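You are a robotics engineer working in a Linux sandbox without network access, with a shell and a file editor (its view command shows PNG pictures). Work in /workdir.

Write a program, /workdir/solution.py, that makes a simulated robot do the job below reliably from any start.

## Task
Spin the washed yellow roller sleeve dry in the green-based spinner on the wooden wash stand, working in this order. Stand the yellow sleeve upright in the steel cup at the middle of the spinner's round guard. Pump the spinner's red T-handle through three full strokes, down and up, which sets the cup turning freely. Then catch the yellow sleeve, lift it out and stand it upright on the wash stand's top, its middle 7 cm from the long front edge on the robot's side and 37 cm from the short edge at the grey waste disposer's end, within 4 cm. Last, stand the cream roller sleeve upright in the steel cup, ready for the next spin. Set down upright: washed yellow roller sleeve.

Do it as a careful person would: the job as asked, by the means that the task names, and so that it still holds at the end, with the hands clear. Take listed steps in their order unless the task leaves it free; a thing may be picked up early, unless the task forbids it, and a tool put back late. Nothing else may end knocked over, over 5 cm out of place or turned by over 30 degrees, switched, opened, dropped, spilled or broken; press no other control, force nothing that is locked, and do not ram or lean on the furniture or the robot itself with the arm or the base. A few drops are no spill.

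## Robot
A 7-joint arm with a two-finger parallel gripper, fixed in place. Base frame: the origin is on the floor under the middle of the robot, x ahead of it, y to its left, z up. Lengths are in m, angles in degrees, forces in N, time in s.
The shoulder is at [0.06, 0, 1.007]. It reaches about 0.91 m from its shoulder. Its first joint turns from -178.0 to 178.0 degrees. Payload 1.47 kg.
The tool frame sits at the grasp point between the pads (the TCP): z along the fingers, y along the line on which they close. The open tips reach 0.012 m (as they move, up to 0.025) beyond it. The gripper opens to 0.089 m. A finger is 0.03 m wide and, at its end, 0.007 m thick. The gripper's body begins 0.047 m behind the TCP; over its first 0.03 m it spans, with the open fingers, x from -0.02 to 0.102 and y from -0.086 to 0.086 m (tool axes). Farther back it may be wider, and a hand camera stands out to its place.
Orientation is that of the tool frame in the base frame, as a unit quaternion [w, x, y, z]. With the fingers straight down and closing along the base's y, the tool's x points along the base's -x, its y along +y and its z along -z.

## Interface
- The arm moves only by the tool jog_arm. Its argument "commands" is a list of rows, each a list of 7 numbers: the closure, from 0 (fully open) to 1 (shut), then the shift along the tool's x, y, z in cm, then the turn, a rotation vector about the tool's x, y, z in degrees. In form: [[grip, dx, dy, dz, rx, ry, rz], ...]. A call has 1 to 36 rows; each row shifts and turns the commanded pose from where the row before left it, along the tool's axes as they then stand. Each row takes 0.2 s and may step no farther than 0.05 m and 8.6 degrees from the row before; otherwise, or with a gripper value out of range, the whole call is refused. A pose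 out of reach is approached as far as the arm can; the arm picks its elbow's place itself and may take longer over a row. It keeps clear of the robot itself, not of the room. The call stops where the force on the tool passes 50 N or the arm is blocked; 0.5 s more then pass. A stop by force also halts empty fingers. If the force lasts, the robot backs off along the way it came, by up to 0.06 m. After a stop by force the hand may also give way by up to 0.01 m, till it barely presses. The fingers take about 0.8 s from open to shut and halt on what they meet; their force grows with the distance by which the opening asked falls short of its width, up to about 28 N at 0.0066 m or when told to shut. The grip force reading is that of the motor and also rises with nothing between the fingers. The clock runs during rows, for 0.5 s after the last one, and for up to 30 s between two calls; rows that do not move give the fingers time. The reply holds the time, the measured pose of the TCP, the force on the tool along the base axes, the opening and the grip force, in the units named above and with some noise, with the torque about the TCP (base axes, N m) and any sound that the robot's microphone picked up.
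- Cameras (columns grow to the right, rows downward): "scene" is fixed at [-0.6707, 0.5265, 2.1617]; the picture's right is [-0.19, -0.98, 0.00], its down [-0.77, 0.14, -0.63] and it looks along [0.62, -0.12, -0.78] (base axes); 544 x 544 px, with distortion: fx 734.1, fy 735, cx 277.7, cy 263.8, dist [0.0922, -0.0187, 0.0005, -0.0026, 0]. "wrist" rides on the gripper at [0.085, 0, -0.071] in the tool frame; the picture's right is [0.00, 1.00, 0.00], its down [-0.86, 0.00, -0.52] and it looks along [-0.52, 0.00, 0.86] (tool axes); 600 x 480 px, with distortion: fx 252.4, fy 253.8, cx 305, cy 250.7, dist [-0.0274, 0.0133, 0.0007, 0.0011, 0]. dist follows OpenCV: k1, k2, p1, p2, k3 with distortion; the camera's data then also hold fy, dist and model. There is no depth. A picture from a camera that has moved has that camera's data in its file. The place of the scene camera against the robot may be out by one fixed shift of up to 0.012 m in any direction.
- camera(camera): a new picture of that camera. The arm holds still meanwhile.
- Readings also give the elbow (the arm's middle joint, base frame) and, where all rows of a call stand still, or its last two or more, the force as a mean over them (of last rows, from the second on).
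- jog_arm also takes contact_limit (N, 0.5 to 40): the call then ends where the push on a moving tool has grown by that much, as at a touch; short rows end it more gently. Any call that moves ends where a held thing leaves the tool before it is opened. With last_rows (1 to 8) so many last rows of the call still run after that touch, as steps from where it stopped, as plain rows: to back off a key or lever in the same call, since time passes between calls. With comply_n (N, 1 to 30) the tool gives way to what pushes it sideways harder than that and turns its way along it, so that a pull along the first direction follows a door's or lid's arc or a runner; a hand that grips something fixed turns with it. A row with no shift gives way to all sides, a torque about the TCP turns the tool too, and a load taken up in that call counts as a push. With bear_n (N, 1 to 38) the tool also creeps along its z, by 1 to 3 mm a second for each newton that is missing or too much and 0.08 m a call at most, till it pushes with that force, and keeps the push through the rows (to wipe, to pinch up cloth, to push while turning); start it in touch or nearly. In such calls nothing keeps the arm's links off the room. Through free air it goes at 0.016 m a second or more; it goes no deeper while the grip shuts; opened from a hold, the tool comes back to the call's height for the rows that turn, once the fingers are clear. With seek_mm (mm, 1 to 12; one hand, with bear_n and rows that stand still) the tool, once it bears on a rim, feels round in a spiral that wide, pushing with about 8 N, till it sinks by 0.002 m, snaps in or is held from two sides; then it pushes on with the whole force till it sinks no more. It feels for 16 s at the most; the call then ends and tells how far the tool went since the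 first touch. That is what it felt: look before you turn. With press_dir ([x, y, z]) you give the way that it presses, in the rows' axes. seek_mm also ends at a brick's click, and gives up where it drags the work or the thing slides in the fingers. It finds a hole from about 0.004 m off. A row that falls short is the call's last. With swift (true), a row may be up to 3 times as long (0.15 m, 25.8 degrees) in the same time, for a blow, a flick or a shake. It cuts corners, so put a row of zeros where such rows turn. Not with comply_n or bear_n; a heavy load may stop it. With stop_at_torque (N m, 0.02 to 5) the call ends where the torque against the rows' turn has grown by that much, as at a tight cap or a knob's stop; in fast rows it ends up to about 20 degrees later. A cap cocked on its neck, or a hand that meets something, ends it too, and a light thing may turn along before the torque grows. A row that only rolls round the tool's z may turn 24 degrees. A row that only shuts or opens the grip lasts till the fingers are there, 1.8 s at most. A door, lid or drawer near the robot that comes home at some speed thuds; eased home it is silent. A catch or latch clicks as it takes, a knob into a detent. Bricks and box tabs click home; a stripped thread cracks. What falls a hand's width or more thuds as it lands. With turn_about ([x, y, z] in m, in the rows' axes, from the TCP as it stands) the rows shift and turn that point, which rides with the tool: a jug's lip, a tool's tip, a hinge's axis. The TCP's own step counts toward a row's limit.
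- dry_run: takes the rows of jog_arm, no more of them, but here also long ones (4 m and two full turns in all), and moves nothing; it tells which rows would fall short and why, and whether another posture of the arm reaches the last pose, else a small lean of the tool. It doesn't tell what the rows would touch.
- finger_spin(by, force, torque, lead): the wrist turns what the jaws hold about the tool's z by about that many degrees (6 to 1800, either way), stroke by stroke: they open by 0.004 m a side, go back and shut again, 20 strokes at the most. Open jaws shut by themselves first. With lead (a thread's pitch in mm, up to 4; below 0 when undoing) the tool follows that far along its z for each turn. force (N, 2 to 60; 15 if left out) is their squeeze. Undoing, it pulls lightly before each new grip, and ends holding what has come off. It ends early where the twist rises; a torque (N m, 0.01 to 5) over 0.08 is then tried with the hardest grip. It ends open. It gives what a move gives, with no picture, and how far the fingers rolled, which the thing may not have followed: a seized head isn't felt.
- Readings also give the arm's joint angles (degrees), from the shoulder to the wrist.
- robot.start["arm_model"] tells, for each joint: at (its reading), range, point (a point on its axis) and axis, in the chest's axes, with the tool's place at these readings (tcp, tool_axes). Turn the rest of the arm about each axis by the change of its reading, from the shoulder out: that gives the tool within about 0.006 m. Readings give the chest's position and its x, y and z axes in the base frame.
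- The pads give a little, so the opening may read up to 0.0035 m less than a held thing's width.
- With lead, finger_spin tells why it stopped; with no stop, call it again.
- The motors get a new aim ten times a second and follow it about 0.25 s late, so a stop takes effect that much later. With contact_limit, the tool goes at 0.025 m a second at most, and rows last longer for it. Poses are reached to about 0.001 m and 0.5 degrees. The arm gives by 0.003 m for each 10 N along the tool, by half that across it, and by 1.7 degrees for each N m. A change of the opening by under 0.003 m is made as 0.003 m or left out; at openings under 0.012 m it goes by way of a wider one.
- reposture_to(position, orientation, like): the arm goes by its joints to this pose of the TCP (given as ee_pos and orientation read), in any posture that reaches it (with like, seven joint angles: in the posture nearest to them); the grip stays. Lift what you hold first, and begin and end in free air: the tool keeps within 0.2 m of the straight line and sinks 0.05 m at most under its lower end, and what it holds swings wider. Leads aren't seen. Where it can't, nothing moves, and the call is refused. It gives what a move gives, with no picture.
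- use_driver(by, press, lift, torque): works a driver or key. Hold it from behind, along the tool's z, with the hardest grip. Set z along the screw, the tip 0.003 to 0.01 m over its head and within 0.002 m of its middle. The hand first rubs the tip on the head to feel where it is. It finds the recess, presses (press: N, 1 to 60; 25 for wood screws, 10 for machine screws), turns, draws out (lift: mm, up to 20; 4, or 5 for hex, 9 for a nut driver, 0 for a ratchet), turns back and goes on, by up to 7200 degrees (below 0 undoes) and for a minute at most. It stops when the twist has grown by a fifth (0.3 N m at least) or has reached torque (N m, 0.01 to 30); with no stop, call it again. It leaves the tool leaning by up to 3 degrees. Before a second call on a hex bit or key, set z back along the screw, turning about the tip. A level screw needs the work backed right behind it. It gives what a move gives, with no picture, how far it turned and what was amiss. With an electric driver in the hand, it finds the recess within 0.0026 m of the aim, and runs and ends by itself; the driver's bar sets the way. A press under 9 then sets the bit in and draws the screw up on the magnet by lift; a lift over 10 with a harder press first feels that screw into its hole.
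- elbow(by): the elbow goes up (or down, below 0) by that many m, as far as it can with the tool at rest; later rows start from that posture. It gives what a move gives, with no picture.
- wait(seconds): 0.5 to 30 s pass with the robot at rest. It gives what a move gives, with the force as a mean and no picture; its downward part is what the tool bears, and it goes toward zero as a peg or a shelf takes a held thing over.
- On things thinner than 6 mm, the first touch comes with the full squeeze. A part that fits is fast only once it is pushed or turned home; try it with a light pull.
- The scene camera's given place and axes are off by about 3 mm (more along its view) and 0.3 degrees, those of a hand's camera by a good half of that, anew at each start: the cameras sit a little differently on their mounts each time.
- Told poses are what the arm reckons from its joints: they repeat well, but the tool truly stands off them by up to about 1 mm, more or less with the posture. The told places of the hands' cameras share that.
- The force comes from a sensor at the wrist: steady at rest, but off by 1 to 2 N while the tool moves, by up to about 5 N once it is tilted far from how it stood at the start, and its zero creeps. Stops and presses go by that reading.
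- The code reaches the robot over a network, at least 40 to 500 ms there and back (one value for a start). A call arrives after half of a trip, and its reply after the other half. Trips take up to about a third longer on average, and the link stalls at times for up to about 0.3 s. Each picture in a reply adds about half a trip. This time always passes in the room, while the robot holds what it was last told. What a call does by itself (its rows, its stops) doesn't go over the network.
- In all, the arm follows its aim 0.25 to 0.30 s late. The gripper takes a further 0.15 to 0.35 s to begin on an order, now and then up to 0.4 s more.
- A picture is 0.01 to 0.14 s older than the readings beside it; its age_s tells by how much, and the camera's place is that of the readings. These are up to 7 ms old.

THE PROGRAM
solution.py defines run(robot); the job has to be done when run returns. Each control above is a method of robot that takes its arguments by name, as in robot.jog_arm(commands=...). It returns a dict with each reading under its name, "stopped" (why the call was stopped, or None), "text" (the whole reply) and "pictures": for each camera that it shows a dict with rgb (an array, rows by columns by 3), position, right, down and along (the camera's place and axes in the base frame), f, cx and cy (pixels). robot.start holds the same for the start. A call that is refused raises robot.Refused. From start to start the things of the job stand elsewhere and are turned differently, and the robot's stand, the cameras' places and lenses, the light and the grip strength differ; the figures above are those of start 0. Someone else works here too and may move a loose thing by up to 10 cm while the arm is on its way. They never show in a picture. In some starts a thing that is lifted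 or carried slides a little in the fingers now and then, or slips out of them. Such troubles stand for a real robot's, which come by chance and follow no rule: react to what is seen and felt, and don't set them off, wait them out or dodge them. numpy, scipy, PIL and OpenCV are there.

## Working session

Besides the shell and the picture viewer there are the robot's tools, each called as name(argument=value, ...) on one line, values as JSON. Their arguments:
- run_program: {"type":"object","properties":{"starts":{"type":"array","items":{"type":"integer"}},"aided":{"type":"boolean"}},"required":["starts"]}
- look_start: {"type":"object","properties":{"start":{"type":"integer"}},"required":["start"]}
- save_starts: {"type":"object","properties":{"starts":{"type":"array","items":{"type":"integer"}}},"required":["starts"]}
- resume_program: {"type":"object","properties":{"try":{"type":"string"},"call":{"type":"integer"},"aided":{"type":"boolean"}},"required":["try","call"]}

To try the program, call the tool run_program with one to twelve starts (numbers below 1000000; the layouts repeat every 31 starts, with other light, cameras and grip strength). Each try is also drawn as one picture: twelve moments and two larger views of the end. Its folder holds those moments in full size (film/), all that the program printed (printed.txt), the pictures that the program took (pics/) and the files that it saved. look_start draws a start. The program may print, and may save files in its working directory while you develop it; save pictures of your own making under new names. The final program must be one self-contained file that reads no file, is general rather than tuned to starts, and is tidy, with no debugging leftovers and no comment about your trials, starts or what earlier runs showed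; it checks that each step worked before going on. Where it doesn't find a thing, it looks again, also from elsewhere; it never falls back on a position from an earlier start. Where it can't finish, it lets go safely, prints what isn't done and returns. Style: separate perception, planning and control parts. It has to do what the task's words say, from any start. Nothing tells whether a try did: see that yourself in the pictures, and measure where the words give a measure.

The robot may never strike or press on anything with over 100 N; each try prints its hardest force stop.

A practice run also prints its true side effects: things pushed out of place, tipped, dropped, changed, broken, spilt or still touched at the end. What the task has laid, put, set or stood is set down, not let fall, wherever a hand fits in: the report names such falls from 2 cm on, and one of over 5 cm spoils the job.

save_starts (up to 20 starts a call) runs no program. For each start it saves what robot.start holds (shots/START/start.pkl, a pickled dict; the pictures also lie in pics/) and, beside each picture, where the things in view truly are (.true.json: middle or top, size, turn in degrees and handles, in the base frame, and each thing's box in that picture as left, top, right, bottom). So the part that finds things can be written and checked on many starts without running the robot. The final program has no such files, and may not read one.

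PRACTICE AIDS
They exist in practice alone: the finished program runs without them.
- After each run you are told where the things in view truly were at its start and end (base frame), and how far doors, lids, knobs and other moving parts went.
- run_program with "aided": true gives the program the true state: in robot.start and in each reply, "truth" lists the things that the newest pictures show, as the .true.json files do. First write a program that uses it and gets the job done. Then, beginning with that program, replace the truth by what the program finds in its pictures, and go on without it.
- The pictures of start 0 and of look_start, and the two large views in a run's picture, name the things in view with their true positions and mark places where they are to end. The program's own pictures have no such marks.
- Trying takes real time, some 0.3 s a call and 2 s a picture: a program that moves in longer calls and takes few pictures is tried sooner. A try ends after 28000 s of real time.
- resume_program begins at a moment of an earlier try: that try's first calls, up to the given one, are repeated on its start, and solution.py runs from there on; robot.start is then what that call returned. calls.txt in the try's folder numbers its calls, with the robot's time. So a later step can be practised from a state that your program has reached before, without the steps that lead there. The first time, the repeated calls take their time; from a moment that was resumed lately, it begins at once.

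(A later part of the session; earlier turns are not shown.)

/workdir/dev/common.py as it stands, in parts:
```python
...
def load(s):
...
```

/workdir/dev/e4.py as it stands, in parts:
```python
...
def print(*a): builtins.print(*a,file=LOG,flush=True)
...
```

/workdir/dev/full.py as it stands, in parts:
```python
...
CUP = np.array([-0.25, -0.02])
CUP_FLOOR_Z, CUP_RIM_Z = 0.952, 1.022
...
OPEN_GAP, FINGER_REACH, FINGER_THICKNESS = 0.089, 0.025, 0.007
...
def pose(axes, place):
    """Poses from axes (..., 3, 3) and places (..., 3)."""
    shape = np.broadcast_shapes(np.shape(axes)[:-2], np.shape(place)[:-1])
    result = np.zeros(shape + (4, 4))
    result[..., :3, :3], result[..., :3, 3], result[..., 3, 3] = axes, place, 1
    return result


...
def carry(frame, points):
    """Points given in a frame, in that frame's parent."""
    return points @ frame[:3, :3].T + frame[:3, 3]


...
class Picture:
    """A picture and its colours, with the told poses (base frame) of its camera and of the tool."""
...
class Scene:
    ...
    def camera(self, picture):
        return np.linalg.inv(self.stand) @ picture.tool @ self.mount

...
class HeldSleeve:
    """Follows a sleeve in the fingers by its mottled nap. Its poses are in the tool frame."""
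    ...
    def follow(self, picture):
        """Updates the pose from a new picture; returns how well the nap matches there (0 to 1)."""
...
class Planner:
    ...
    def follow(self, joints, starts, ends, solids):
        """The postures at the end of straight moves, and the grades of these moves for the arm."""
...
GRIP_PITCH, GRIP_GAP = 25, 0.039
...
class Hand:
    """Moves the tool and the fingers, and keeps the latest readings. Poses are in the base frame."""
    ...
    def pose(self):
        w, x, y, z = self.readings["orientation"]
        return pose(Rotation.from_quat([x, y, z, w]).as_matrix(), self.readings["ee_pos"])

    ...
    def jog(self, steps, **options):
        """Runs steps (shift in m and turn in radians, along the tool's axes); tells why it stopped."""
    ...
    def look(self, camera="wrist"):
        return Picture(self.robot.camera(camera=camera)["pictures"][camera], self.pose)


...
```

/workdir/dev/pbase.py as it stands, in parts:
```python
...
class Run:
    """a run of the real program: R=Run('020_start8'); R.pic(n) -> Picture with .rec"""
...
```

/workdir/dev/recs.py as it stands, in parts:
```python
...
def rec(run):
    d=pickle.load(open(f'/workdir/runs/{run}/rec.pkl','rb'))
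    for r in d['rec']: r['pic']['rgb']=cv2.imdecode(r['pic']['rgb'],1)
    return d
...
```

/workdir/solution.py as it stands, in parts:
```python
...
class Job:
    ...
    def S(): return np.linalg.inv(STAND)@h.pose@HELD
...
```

```bash
cd /workdir/dev; python - <<'E'
from pbase import *
import common
R=Run('022_start45');r=R.rec[14];S=np.linalg.inv(r['stand'])@r['tool']@r['held'][1];A=S[:3,:3]
print(np.degrees(np.arctan2(A[1,0],A[0,0])))
m=carry(np.linalg.inv(r['stand']),np.array([0.55,-0.391,1.139]));print(A.T@(m-[*CUP,CUP_RIM_Z])*1e3)
f=json.load(open('/workdir/shots/45/pics/000_scene.true.json'))
for t in f['things']: print(t)
E
ls /workdir/runs/016_start8/pics | head; ls /workdir/runs/022_start45/pics | head -5
```

```text
-19.49108527027978
[ -5.061   4.278 116.979]
{'name': 'washed roller sleeve', 'centre': [0.27, -0.457, 1.014], 'size': [0.06, 0.052, 0.228], 'yaw': 38.0, 'tilt': 0, 'foot_top_z': [0.9, 1.128], 'box': [299, 295, 346, 463]}
{'name': 'roller spinner cup', 'top': [0.544, -0.389, 0.952], 'size': [0.064, 0.064], 'yaw': -135.0}
{'name': 'roller spinner plunger', 'centre': [0.438, -0.495, 1.122], 'handles': [[0.438, -0.495, 1.143]], 'moves': 'slides', 'axis': [0.0, 0.0, -1.0], 'now': -0.0, 'shut_open': [0.0, 0.08], 'box': [341, 256, 391, 328]}
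{'name': 'wash stand top', 'top': [0.382, -0.58, 0.9], 'size': [0.76, 0.36], 'yaw': -135.0}
{'name': 'roller sleeve', 'centre': [0.424, -0.305, 1.014], 'size': [0.06, 0.052, 0.228], 'yaw': -85.0, 'tilt': 0, 'foot_top_z': [0.9, 1.128], 'box': [228, 258, 265, 400]}
000_scene.json
000_scene.png
000_wrist.json
000_wrist.png
005_wrist.json
005_wrist.png
033_wrist.json
033_wrist.png
037_wrist.json
037_wrist.png
000_scene.json
000_scene.png
000_wrist.json
000_wrist.png
002_wrist.json
```

```bash
cd /workdir/dev; grep -E 'grip|sight|follow|bring|feel' ../runs/022_start134/log.txt | head -16 | cut -c1-150; sed -n 12,32p ../runs/022_start134/calls.txt
```

```text
  19.4 c10      > grip yellow P[-0.2267 -0.2472  1.1327]
  19.4 c11        = sight_sleeve yellow [-0.2084 -0.1716  0.9   ] base [0.3584 0.2185 0.9   ] (0.0s)
  22.0 c13        = sight_sleeve yellow [-0.2085 -0.1692  0.9   ] base [0.3608 0.2186 0.9   ] (0.0s)
  29.2 c19        = follow pic8 ncc 0.85 slide 0.0 tilt 0.0 dfoot 0.0 gap 0.0413 sq 4.9 (0.3s)
  29.2 c19      = bring aim [-0.2085 -0.1692  0.93  ] foot [-0.2088 -0.1685  0.9289] (0.3s)
  33.2 c21        = follow pic9 ncc 0.85 slide 0.0 tilt 0.1 dfoot 0.3 gap 0.0413 sq 4.8 (0.3s)
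  33.2 c21      = bring aim [-0.2085 -0.1692  1.154 ] foot [-0.2081 -0.1686  1.1537] (0.3s)
  36.1 c23        = follow pic10 ncc 0.80 slide 0.1 tilt 0.2 dfoot 0.5 gap 0.0413 sq 4.2 (0.4s)
  36.1 c23      = bring aim [-0.204  -0.1748  1.0625] foot [-0.2048 -0.1754  1.0628] (0.4s)
  39.3 c25        = follow pic11 ncc 0.80 slide 0.0 tilt 0.1 dfoot 0.2 gap 0.0413 sq 4.2 (0.4s)
  39.3 c25      = bring aim [-0.2478 -0.0483  1.0625] foot [-0.2467 -0.0485  1.0623] (0.4s)
  41.8 c27        = follow pic12 ncc 0.80 slide -0.1 tilt -0.1 dfoot -0.2 gap 0.0413 sq 4.7 (0.4s)
  41.8 c27      = bring aim [-0.25  -0.02   1.038] foot [-0.2484 -0.0197  1.0376] (0.4s)
  41.8 c27        > feel_for_cup P[-0.25  -0.02   0.952]
 103.7 c56      > grip yellow P[-0.2262 -0.124   1.1882]
 103.7 c57        = sight_sleeve yellow [-0.2504 -0.0177  0.952 ] base [0.5122 0.2608 0.952 ] (0.0s)
12 22.0 s jog_arm
13 22.2 s camera
14 23.5 s jog_arm
15 25.6 s jog_arm
16 27.2 s jog_arm
17 27.4 s camera
18 29.2 s jog_arm
19 29.5 s camera
20 33.2 s jog_arm
21 33.5 s camera
22 36.1 s jog_arm
23 36.3 s camera
24 39.3 s jog_arm
25 39.6 s camera
26 41.8 s jog_arm
27 42.0 s camera
28 44.1 s jog_arm
29 45.2 s jog_arm
30 47.6 s jog_arm
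31 51.7 s jog_arm
32 54.0 s jog_arm
```

```bash
cd /workdir/dev; cat > mkexp.py <<'E'
from pbase import *
R=Run('022_start134');r=R.rec[11]
code=f'''
STAND=np.array({r['stand'].tolist()})
MOUNT=np.array({r['mount'].tolist()})
HELD=np.array({r['held'][0].tolist()})
def run(robot):
    log=open('log.txt','w');h=Hand(robot);h.closure=1-GRIP_GAP/OPEN_GAP
    h.jog(np.zeros((1,6)))
    held=HeldSleeve(h.look(),MOUNT,HELD)
    def S(): return np.linalg.inv(STAND)@h.pose@HELD
    A=S()[:3,:3].copy()
    def foot(): return A.T@(S()[:3,3]-[*CUP,CUP_RIM_Z])*1e3
    def rep(tag,look=False):
        extra=''
        if look:
            r=robot.camera(camera='wrist');n=held.follow(Picture(r['pictures']['wrist'],h.pose))
            D=np.linalg.inv(HELD)@held.pose;t=[t for t in r['truth'] if 'washed' in t['name']]
            extra=f"ncc {{n:.2f}} dfoot {{(D[:3,3]*1e3).round(1)}} dmid {{((carry(D,np.array([0,0,.114]))-[0,0,.114])*1e3).round(1)}}"
            if t: extra+=f" true dmid {{((carry(np.linalg.inv(h.pose@HELD),np.array(t[0]['centre']))-[0,0,.114])*1e3).round(1)}} tilt {{t[0]['tilt']}} yaw {{t[0]['yaw']}}"
        print(tag,'foot',foot().round(1),h.readings['force'],extra,file=log,flush=True)
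    R0=h.pose[:3,:3].copy()
    def tr(v,n=1,z=1,**k):
        d=R0.T@STAND[:3,:3]@A@np.array(v,float)*1e-3
        return h.jog([np.append(d/n,[0,0,0])]*n+[np.zeros(6)]*z,**k)
    rep('start',True)
    for x,y in [(0,0),(0,2),(0,-2),(0,3),(0,-3),(0,4),(0,-4),(0,5),(0,-5),(0,6),(0,-6),(3,0),(-3,0),(4,0),(-4,0),(5,0),(-5,0),(6,0),(-6,0),(8,0),(-8,0)]:
            tr(np.array([x,y,7])-foot());rep(f'at {{x}} {{y}}')
            st=tr([0,0,-16],8,0,contact_limit=2);rep('   MISS' if st else '   IN',not st)
            tr([0,0,7-foot()[2]],2);rep('   up',True)
'''
open('/workdir/solution.py','w').write(open('full.py').read()+code)
E
python mkexp.py
```

```text
(no output)
```

resume_program(try="022_start134", call=26, aided=true)

```text
start 134: the program ran to its end; ended at 168 s after 97 calls; force stops 0; side effects: wet sleeve is still touched; picture: runs/024_start134/film.png
truly, at the start (base frame, m): washed roller sleeve middle [0.361, 0.218, 1.014], turned 92.0 degrees; roller spinner plunger middle [0.51, 0.11, 1.122], slid to -0.0 (shut 0.0, open 0.08); wash stand top top [0.53, 0.01, 0.9], turned -90.0 degrees; roller sleeve middle [0.375, 0.385, 1.014], turned -90.0 degrees; water heater switch middle [0.471, 0.1, 1.415], turned to -7.0 degrees (shut -7.0, open 7.0); water heater thermostat middle [0.465, 0.27, 1.405], turned to 0.0 degrees (shut 0.0, open 160.0); waste disposer reset button middle [0.47, -0.195, 1.162], slid to -0.0 (shut 0.0, open 0.003); water heater inlet valve middle [0.668, 0.257, 1.23], turned to 90.0 degrees (shut 90.0, open 0.0)
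truly, at the end (base frame, m): washed roller sleeve middle [0.51, 0.269, 1.144], turned 114.0 degrees; roller spinner plunger middle [0.51, 0.11, 1.122], slid to -0.0 (shut 0.0, open 0.08); wash stand top top [0.53, 0.01, 0.9], turned -90.0 degrees; roller sleeve middle [0.375, 0.385, 1.014], turned -90.0 degrees; water heater inlet valve middle [0.668, 0.257, 1.23], turned to 90.0 degrees (shut 90.0, open 0.0); water heater thermostat middle [0.465, 0.27, 1.405], turned to 0.0 degrees (shut 0.0, open 160.0); roller spinner spindle middle [0.51, 0.26, 0.97], turned to 10.8 degrees (shut 0.0, open 360.0); water heater switch middle [0.471, 0.1, 1.415], turned to -7.0 degrees (shut -7.0, open 7.0)
truly, parts that move: roller spinner plunger slides from 0 (shut) to 80 (open) mm: -0 at the start, -0 to -0 on the way, -0 at the end; water heater switch turns from -7 (shut) to 7 (open) degrees: -7 at the start, -7 to -7 on the way, -7 at the end; water heater thermostat turns from 0 (shut) to 160 (open) degrees: 0 at the start, 0 to 0 on the way, 0 at the end; waste disposer reset button slides from 0 (shut) to 3 (open) mm: -0 at the start, -0 to -0 on the way, -0 at the end; water heater inlet valve turns from 90 (shut) to 0 (open) degrees: 90 at the start, 90 to 90 on the way, 90 at the end; roller spinner spindle turns from 0 (shut) to 360 (open) degrees: 0 at the start, -0.1 to 10.8 on the way, 10.8 at the end
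```

```bash
cd /workdir; cat runs/024_start134/log.txt | cut -c1-170; cat runs/024_start134/printed.txt | tail -5
```

```text
start foot [ 1.6  0.3 15.7] [1.5, -2.2, 0.4] ncc 0.86 dfoot [ 0.  -0.2 -0. ] dmid [ 0. -0. -0.] true dmid [0.8 0.8 0.3] tilt 1 yaw 111.0
at 0 0 foot [0.1 0.5 7.4] [1.0, -2.3, 0.2] 
   IN foot [-0.3 -0.5 -8. ] [1.2, -2.4, 0.3] ncc 0.85 dfoot [0.  1.2 0.2] dmid [0.  0.3 0.2] true dmid [-0.4  0.9 -0. ] tilt 1 yaw 111.0
   up foot [-0.9 -0.2  6.8] [0.9, -2.4, 0.0] ncc 0.84 dfoot [ 0.  -0.5 -0. ] dmid [ 0.  -0.1 -0. ] true dmid [0.2 0.6 0.2] tilt 1 yaw 111.0
at 0 2 foot [-0.1  2.   6.6] [0.9, -2.2, 0.3] 
   IN foot [ 0.6  2.1 -9.3] [1.3, -2.1, 0.2] ncc 0.83 dfoot [0.  0.4 0.1] dmid [0.  0.1 0.1] true dmid [0.9 1.1 0.3] tilt 1 yaw 111.0
   up foot [0.3 1.8 7.3] [1.2, -2.1, 0.0] ncc 0.85 dfoot [0.  0.5 0.1] dmid [0.  0.1 0.1] true dmid [ 0.1  1.5 -0.3] tilt 1 yaw 111.0
at 0 -2 foot [ 0.3 -1.6  6.9] [1.5, -2.3, 0.3] 
   IN foot [ 0.  -2.  -8.2] [1.1, -2.1, 0.3] ncc 0.85 dfoot [0.  0.2 0.1] dmid [0.  0.1 0.1] true dmid [1.  1.2 0.2] tilt 1 yaw 111.0
   up foot [ 0.2 -1.9  6.5] [0.9, -2.3, 0.0] ncc 0.85 dfoot [ 0.  -0.2 -0. ] dmid [ 0. -0. -0.] true dmid [-0.1  1.2 -0.5] tilt 1 yaw 111.0
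at 0 3 foot [0.3 2.6 7.6] [1.0, -1.7, 0.5] 
   IN foot [-0.3  2.6 -9. ] [1.1, -2.1, 0.1] ncc 0.84 dfoot [0. 0. 0.] dmid [0.  0.1 0. ] true dmid [ 0.7  0.6 -0. ] tilt 1 yaw 111.0
   up foot [-0.6  2.5  7.5] [1.3, -2.2, 0.1] ncc 0.86 dfoot [0.  0.1 0. ] dmid [0. 0. 0.] true dmid [ 0.1  0.9 -0.5] tilt 1 yaw 111.0
at 0 -3 foot [ 0.2 -3.6  6.7] [1.5, -2.4, -0.1] 
   MISS foot [-0.  -3.4 -0.2] [1.6, -2.3, 1.5] 
   up foot [ 0.1 -3.1  7.1] [1.3, -2.4, 0.2] ncc 0.84 dfoot [ 0.  -0.1  0.1] dmid [ 0.  -0.1  0.1] true dmid [-0.2  0.4 -0.1] tilt 1 yaw 111.0
at 0 4 foot [0.6 3.7 7.1] [0.9, -2.3, 0.2] 
   MISS foot [1.1 3.4 0. ] [1.1, -2.6, 1.1] 
   up foot [0.6 3.7 7. ] [1.4, -2.3, 0.3] ncc 0.83 dfoot [0.  0.4 0.2] dmid [0.  0.1 0.2] true dmid [-0.   0.6 -0. ] tilt 0 yaw 112.0
at 0 -4 foot [ 0.3 -4.4  6.6] [1.1, -2.3, 0.2] 
   MISS foot [ 0.1 -4.3 -0.1] [1.4, -2.3, 1.3] 
   up foot [-0.1 -4.3  6.9] [1.1, -2.0, 0.2] ncc 0.82 dfoot [ 0.  -0.7  0. ] dmid [ 0.  -0.2  0. ] true dmid [-0.   0.6  0.1] tilt 0 yaw 112.0
at 0 5 foot [-0.1  4.9  7. ] [1.2, -2.3, 0.4] 
   MISS foot [0.2 4.9 0. ] [1.6, -2.3, 1.0] 
   up foot [-0.1  5.   7.1] [1.2, -2.5, 0.5] ncc 0.82 dfoot [0.  0.8 0.2] dmid [0.  0.2 0.2] true dmid [-0.2  1.4 -0.1] tilt 0 yaw 112.0
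at 0 -5 foot [ 0.1 -5.7  6.6] [1.1, -2.1, 0.3] 
   MISS foot [-0.3 -5.6 -0.2] [1.4, -2.5, 0.9] 
   up foot [-0.4 -5.5  7.3] [1.1, -2.3, 0.4] ncc 0.82 dfoot [0.  0.6 0.2] dmid [0.  0.2 0.2] true dmid [ 0.2  0.8 -0.3] tilt 0 yaw 112.0
at 0 6 foot [0.6 6.5 6.3] [1.2, -2.1, 0.2] 
   MISS foot [0.5 6.  0. ] [1.1, -2.4, 0.9] 
   up foot [0.1 6.1 7.2] [1.2, -2.3, -0.2] ncc 0.80 dfoot [0.  0.6 0.2] dmid [0.  0.3 0.2] true dmid [-0.3  1.3 -0.2] tilt 0 yaw 112.0
at 0 -6 foot [ 0.3 -6.   6.2] [1.1, -2.5, 0.3] 
   MISS foot [-0.1 -5.6 -0.3] [1.6, -2.3, 1.0] 
   up foot [-0.1 -5.4  6.9] [1.3, -2.2, 0.2] ncc 0.80 dfoot [0.  1.4 0.4] dmid [0.  0.4 0.4] true dmid [-0.1  0.7  0.1] tilt 0 yaw 112.0
at 3 0 foot [ 3.4 -0.4  6.9] [0.8, -2.6, 0.1] 
   IN foot [ 3.  -0.8 -8.8] [1.1, -2.7, 0.1] ncc 0.80 dfoot [0.  1.3 0.3] dmid [0.  0.5 0.3] true dmid [ 0.1  0.9 -0.2] tilt 0 yaw 112.0
   up foot [ 2.9 -0.9  7.4] [1.4, -2.5, 0.4] ncc 0.81 dfoot [0.  1.1 0.3] dmid [0.  0.4 0.3] true dmid [ 0.3  0.9 -0.4] tilt 0 yaw 112.0
at -3 0 foot [-2.3  0.5  7. ] [1.2, -2.3, 0.2] 
   IN foot [-2.7 -0.3 -8.8] [1.2, -2.6, 0.3] ncc 0.81 dfoot [0.  1.3 0.3] dmid [0.  0.4 0.3] true dmid [-0.   1.8 -0.2] tilt 0 yaw 112.0
   up foot [-2.6 -0.   6.9] [1.1, -2.5, -0.1] ncc 0.82 dfoot [0.  0.9 0.3] dmid [0.  0.3 0.3] true dmid [-0.1  1.6  0.1] tilt 0 yaw 112.0
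at 4 0 foot [4.1 0.3 6.6] [1.2, -2.2, 0.2] 
   IN foot [ 3.5 -0.1 -9.1] [0.8, -2.2, 0.3] ncc 0.80 dfoot [0.  1.1 0.3] dmid [0.  0.4 0.3] true dmid [-0.3  1.1  0.1] tilt 0 yaw 112.0
   up foot [ 4.1 -0.7  7.6] [1.2, -2.3, 0.0] ncc 0.81 dfoot [0.  1.2 0.4] dmid [0.  0.3 0.4] true dmid [0.1 0.7 0.4] tilt 0 yaw 112.0
at -4 0 foot [-4.7  0.3  6.6] [1.1, -2.5, 0.2] 
   IN foot [-4.1 -0.3 -9.3] [1.0, -2.4, 0.1] ncc 0.82 dfoot [0.  1.4 0.4] dmid [0.  0.4 0.4] true dmid [0.2 0.9 0.3] tilt 0 yaw 112.0
   up foot [-4.1 -0.2  6.8] [0.9, -2.4, -0.1] ncc 0.81 dfoot [0.  1.  0.4] dmid [0.  0.2 0.4] true dmid [0.3 0.8 0.2] tilt 0 yaw 112.0
at 5 0 foot [4.6 0.3 7.8] [1.3, -2.5, -0.4] 
   MISS foot [ 5.3  0.1 -1.1] [1.0, -2.2, 0.2] 
   up foot [4.9 0.5 7.7] [1.1, -2.4, 0.1] ncc 0.80 dfoot [0.  1.1 1.1] dmid [0.  0.1 1.1] true dmid [-0.6  1.4  0.3] tilt 0 yaw 113.0
at -5 0 foot [-4.9 -0.1  6.3] [1.3, -2.4, -0.2] 
   IN foot [-4.8  0.  -9. ] [1.2, -2.5, 0.3] ncc 0.79 dfoot [0.  0.4 1. ] dmid [0. 0. 1.] true dmid [-0.   0.7  1. ] tilt 0 yaw 113.0
   up foot [-5.   0.1  6.7] [1.0, -2.4, -0.3] ncc 0.81 dfoot [0.  0.9 1. ] dmid [0.  0.2 1. ] true dmid [0.3 0.6 1.3] tilt 0 yaw 113.0
at 6 0 foot [ 6.1 -0.6  7.2] [1.2, -2.6, 0.1] 
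   IN foot [ 5.9 -0.2 -8.9] [1.0, -2.5, 0.1] ncc 0.79 dfoot [0.  1.1 1.1] dmid [0.  0.1 1.1] true dmid [0.3 0.9 0.9] tilt 0 yaw 113.0
   up foot [ 6.2 -0.3  7.9] [1.5, -2.6, 0.1] ncc 0.80 dfoot [0.  0.5 1. ] dmid [-0.  0.  1.] true dmid [0.1 1.1 1.1] tilt 0 yaw 113.0
at -6 0 foot [-6.5 -0.9  6.5] [1.2, -2.6, 0.2] 
   MISS foot [-6.2 -0.8 -1.1] [1.6, -2.6, 1.2] 
   up foot [-6.3 -0.5  7.4] [1.1, -2.6, 0.0] ncc 0.79 dfoot [ 0.  -0.5  0.9] dmid [ 0.  -0.3  0.9] true dmid [-0.5  0.4  0.7] tilt 0 yaw 114.0
at 8 0 foot [ 8.  -0.1  6.5] [1.5, -2.6, 0.4] 
   MISS foot [ 8.  -0.  -1.4] [1.2, -2.3, 0.0] 
   up foot [ 7.9 -0.3  7.6] [1.1, -2.5, 0.0] ncc 0.79 dfoot [0.  0.5 1.3] dmid [ 0.  -0.   1.3] true dmid [-0.6  1.   1.4] tilt 0 yaw 114.0
at -8 0 foot [-8.  -0.2  7. ] [1.2, -2.6, 0.1] 
   MISS foot [-7.9  0.1 -1.3] [1.6, -2.7, 1.1] 
   up foot [-7.4 -0.   7.2] [1.0, -2.6, 0.3] ncc 0.79 dfoot [ 0.  -0.   1.2] dmid [ 0.  -0.1  1.2] true dmid [-0.3  1.   0.9] tilt 0 yaw 114.0
```

```bash
cd /workdir/dev; sed -e "s/R=Run('022_start134');r=R.rec\[11\]/R=Run('022_start45');r=R.rec[24]/" -e "s/for x,y in \[.*\]:/for x,y in [(0,0),(0,2),(0,-2),(0,4),(0,-4),(0,-6),(0,-8),(0,-10),(0,-12),(0,6),(4,0),(4,-4),(4,-8),(-4,0),(-4,-4),(-4,-8)]:/" -e "s/np.array(\[x,y,7\])/np.array([x,y,11])/; s/0,0,7-foot/0,0,11-foot/" mkexp.py > mkexp2.py; python mkexp2.py; tail -8 ../solution.py; sed -n 74,78p ../runs/022_start45/calls.txt
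```

```text
    def tr(v,n=1,z=1,**k):
        d=R0.T@STAND[:3,:3]@A@np.array(v,float)*1e-3
        return h.jog([np.append(d/n,[0,0,0])]*n+[np.zeros(6)]*z,**k)
    rep('start',True)
    for x,y in [(0,0),(0,2),(0,-2),(0,4),(0,-4),(0,-6),(0,-8),(0,-10),(0,-12),(0,6),(4,0),(4,-4),(4,-8),(-4,0),(-4,-4),(-4,-8)]:
            tr(np.array([x,y,11])-foot());rep(f'at {x} {y}')
            st=tr([0,0,-16],8,0,contact_limit=2);rep('   MISS' if st else '   IN',not st)
            tr([0,0,11-foot()[2]],2);rep('   up',True)
74 92.5 s jog_arm
75 93.6 s jog_arm
76 93.7 s camera
77 95.6 s jog_arm
78 96.6 s jog_arm
```

resume_program(try="022_start45", call=75, aided=true)

```text
start 45: the program ran to its end; ended at 176 s after 75 calls; force stops 0; side effects: wet sleeve is still touched; picture: runs/025_start45/film.png
truly, at the start (base frame, m): washed roller sleeve middle [0.27, -0.457, 1.014], turned 38.0 degrees; roller spinner cup top [0.544, -0.389, 0.952], turned -135.0 degrees; roller spinner plunger middle [0.438, -0.495, 1.122], slid to -0.0 (shut 0.0, open 0.08); wash stand top top [0.382, -0.58, 0.9], turned -135.0 degrees; roller sleeve middle [0.424, -0.305, 1.014], turned -85.0 degrees
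truly, at the end (base frame, m): washed roller sleeve middle [0.544, -0.382, 1.134], turned 55.0 degrees; roller spinner cup top [0.544, -0.389, 0.952], turned -141.0 degrees; roller spinner plunger middle [0.438, -0.495, 1.122], slid to -0.0 (shut 0.0, open 0.08); wash stand top top [0.382, -0.58, 0.9], turned -135.0 degrees; roller sleeve middle [0.424, -0.305, 1.014], turned -85.0 degrees; water heater inlet valve middle [0.653, -0.503, 1.23], turned to 90.0 degrees (shut 90.0, open 0.0); water heater thermostat middle [0.52, -0.35, 1.405], turned to 0.0 degrees (shut 0.0, open 160.0); water heater switch middle [0.404, -0.475, 1.415], turned to -7.0 degrees (shut -7.0, open 7.0); roller spinner spindle middle [0.544, -0.389, 0.97], turned to -6.2 degrees (shut 0.0, open 360.0)
truly, parts that move: roller spinner plunger slides from 0 (shut) to 80 (open) mm: -0 at the start, -0 to -0 on the way, -0 at the end; water heater inlet valve turns from 90 (shut) to 0 (open) degrees: 90 at the start, 90 to 90 on the way, 90 at the end; water heater thermostat turns from 0 (shut) to 160 (open) degrees: 0 at the start, 0 to 0 on the way, 0 at the end; water heater switch turns from -7 (shut) to 7 (open) degrees: -7 at the start, -7 to -7 on the way, -7 at the end; roller spinner spindle turns from 0 (shut) to 360 (open) degrees: 0 at the start, -8.7 to 2 on the way, -6.2 at the end
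```

```bash
cd /workdir; cat runs/025_start45/log.txt | cut -c1-170; cat runs/025_start45/printed.txt | tail -5
```

```text
start foot [ -0.7   0.8 -32.8] [-0.1, 0.0, -0.2] ncc 0.78 dfoot [-0.   0.1  0. ] dmid [-0.  -0.1  0. ] true dmid [-0.7 -0.4 -6.2] tilt 0 yaw 56.0
at 0 0 foot [-0.1  0.2 11.4] [0.1, -0.2, -0.5] 
   IN foot [ 0.6 -0.  -4.8] [0.2, -0.2, -0.4] ncc 0.73 dfoot [-0.  -1.  -0.1] dmid [-0.  -0.3 -0.1] true dmid [-0.2 -0.2 -6.2] tilt 0 yaw 56.0
   up foot [ 0.2  0.1 11.1] [-0.1, 0.1, -0.4] ncc 0.76 dfoot [0.  0.7 0.1] dmid [0.  0.  0.1] true dmid [-0.7  0.3 -6.1] tilt 0 yaw 56.0
at 0 2 foot [ 0.1  1.5 10.9] [-0.1, -0.1, -0.4] 
   IN foot [-0.2  0.7 -5.5] [0.1, 0.1, -0.4] ncc 0.76 dfoot [-0.  -0.4  0. ] dmid [ 0.  -0.3  0. ] true dmid [-0.3 -0.4 -5.5] tilt 0 yaw 56.0
   up foot [ 0.3  1.2 11.8] [-0.1, 0.1, -0.5] ncc 0.75 dfoot [-0.  -0.2  0. ] dmid [-0.  -0.1  0. ] true dmid [-0.4  0.1 -5.8] tilt 0 yaw 56.0
at 0 -2 foot [ 0.  -1.2 10.6] [0.0, -0.2, -0.5] 
   MISS foot [-0.1 -1.   5.6] [0.3, -0.5, 0.2] 
   up foot [-0.5 -2.2 10.9] [0.2, 0.0, -0.4] ncc 0.68 dfoot [-0.   4.2 -5.6] dmid [-0.   1.4 -5.7] true dmid [ -0.5   1.6 -11.9] tilt 2 yaw 55.0
at 0 4 foot [ 0.8  4.  12. ] [0.3, -0.1, -0.6] 
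   MISS foot [-0.5  3.7 10.8] [0.1, 0.0, 0.2] 
   up foot [-0.4  4.1 10.8] [-0.1, -0.1, -0.1] ncc 0.71 dfoot [ 0.   5.6 -5.5] dmid [ 0.   1.8 -5.5] true dmid [  0.1   1.7 -11.9] tilt 2 yaw 55.0
at 0 -4 foot [ 0.3 -3.6 11.4] [0.4, -0.1, -0.1] 
   MISS foot [ 0.2 -3.8 11.3] [0.1, 0.0, 0.5] 
   up foot [ 0.2 -3.8 11.3] [0.2, -0.1, 0.1] ncc 0.70 dfoot [ 0.   7.4 -7. ] dmid [ 0.   1.4 -7.2] true dmid [  0.2   1.6 -13.3] tilt 3 yaw 55.0
at 0 -6 foot [ 0.3 -5.6 11.1] [0.0, -0.3, -0.3] 
   MISS foot [ 0.2 -6.  11. ] [0.0, -0.1, 0.1] 
   up foot [ 0.1 -6.  11. ] [0.0, -0.1, -0.1] ncc 0.70 dfoot [-0.   7.6 -6.9] dmid [-0.   1.5 -7.1] true dmid [ -0.5   1.8 -13. ] tilt 3 yaw 55.0
at 0 -8 foot [-0.4 -8.  10.7] [0.1, -0.2, -0.6] 
   IN foot [ 0.2 -7.7 -4.9] [0.2, 0.1, -0.3] ncc 0.71 dfoot [-0.   8.3 -6.8] dmid [-0.   1.6 -7. ] true dmid [ -0.2   2.2 -13.1] tilt 3 yaw 55.0
   up foot [-0.  -8.7 11.6] [-0.2, -0.1, -0.3] ncc 0.71 dfoot [ 0.   7.1 -7.1] dmid [-0.   1.5 -7.3] true dmid [ -0.4   2.3 -12.6] tilt 3 yaw 55.0
at 0 -10 foot [ 0.  -9.4 10.7] [0.1, -0.2, -0.4] 
   IN foot [-0.1 -9.3 -5.1] [0.0, -0.2, -0.4] ncc 0.70 dfoot [ 0.   7.9 -7.2] dmid [ 0.   1.9 -7.3] true dmid [  0.2   1.6 -12.9] tilt 4 yaw 55.0
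   up foot [ -0.1 -10.1  10.9] [0.5, -0.1, -0.6] ncc 0.71 dfoot [-0.   9.7 -6.9] dmid [-0.   2.2 -7.1] true dmid [  0.1   2.5 -12.9] tilt 4 yaw 55.0
at 0 -12 foot [ -0.2 -11.4  11.4] [0.3, 0.0, -0.6] 
   IN foot [  0.4 -11.6  -4.5] [0.3, -0.2, -0.7] ncc 0.71 dfoot [-0.  11.5 -6.8] dmid [-0.   2.9 -7.1] true dmid [ -0.3   3.9 -13.5] tilt 4 yaw 55.0
   up foot [  0.5 -12.   11. ] [0.1, -0.1, -0.5] ncc 0.70 dfoot [ 0.  12.6 -6.6] dmid [-0.   3.1 -7. ] true dmid [ -0.    3.1 -13. ] tilt 4 yaw 55.0
at 0 6 foot [-0.6  6.3 12.1] [0.1, 0.4, 2.1] 
   MISS foot [-0.4  5.4 11.7] [-0.1, -0.1, 0.2] 
   up foot [-0.7  5.6 11.8] [0.1, -0.1, -0.2] ncc 0.70 dfoot [ 0.  -0.4 -6.1] dmid [ 0.  -1.8 -6.1] true dmid [  0.4  -2.1 -11.8] tilt 1 yaw 56.0
at 4 0 foot [ 4.2  0.7 11.5] [0.3, -0.1, 2.2] 
   MISS foot [ 4.5 -0.  11.3] [-0.2, -0.1, 1.0] 
   up foot [ 4.6  0.4 11.3] [-0.1, -0.2, 0.1] ncc 0.72 dfoot [-0.   2.8 -6.3] dmid [-0.  -0.3 -6.3] true dmid [  0.3  -0.2 -12.3] tilt 2 yaw 56.0
at 4 -4 foot [ 3.4 -4.1 11.2] [0.3, -0.2, -0.3] 
   IN foot [ 4.1 -3.5 -5. ] [0.0, -0.1, -0.2] ncc 0.71 dfoot [-0.   2.1 -6.5] dmid [-0.  -0.3 -6.5] true dmid [ -0.9  -0.1 -12. ] tilt 2 yaw 55.0
   up foot [ 3.4 -4.5 10.7] [0.1, -0.3, -0.8] ncc 0.71 dfoot [-0.   3.1 -6.2] dmid [ 0.  -0.3 -6.3] true dmid [ -0.   -0.4 -12.6] tilt 2 yaw 56.0
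at 4 -8 foot [ 4.  -7.5 11.3] [0.0, -0.4, -0.4] 
   IN foot [ 4.4 -7.1 -5.1] [0.0, -0.1, -0.5] ncc 0.73 dfoot [-0.   5.3 -6.2] dmid [ 0.   0.5 -6.3] true dmid [ -0.2   0.9 -11.9] tilt 3 yaw 55.0
   up foot [ 4.2 -8.2 11.4] [0.1, -0.3, -0.6] ncc 0.71 dfoot [-0.   5.5 -6.2] dmid [-0.   0.4 -6.3] true dmid [  0.3   0.6 -12.3] tilt 3 yaw 55.0
at -4 0 foot [-4.3  0.4 11. ] [0.0, -0.1, -0.3] 
   MISS foot [-4.3  0.  11. ] [0.0, 0.0, 0.2] 
   up foot [-4.4  0.2 11. ] [0.0, -0.1, 0.1] ncc 0.71 dfoot [ 0.   5.6 -6.1] dmid [ 0.   0.5 -6.3] true dmid [ -0.4   1.  -12.1] tilt 3 yaw 55.0
at -4 -4 foot [-3.8 -3.8 10.6] [0.2, -0.2, -0.6] 
   MISS foot [-3.6 -3.8 10.5] [0.2, 0.0, 0.4] 
   up foot [-3.4 -3.5 10.5] [0.1, -0.1, -0.1] ncc 0.73 dfoot [-0.   6.5 -6.3] dmid [-0.   1.1 -6.4] true dmid [ -0.6   1.2 -12.5] tilt 3 yaw 55.0
at -4 -8 foot [-4.4 -8.1 11.4] [0.3, 0.0, -0.2] 
   IN foot [-4.2 -8.3 -4.1] [0.1, -0.2, -0.3] ncc 0.69 dfoot [ 0.   8.3 -6.1] dmid [ 0.   1.5 -6.3] true dmid [  0.1   1.3 -11.9] tilt 3 yaw 55.0
   up foot [-4.2 -8.1 10.7] [0.2, -0.1, -0.6] ncc 0.69 dfoot [-0.   8.1 -6.3] dmid [-0.   1.6 -6.5] true dmid [  0.5   2.1 -12.7] tilt 3 yaw 55.0
```

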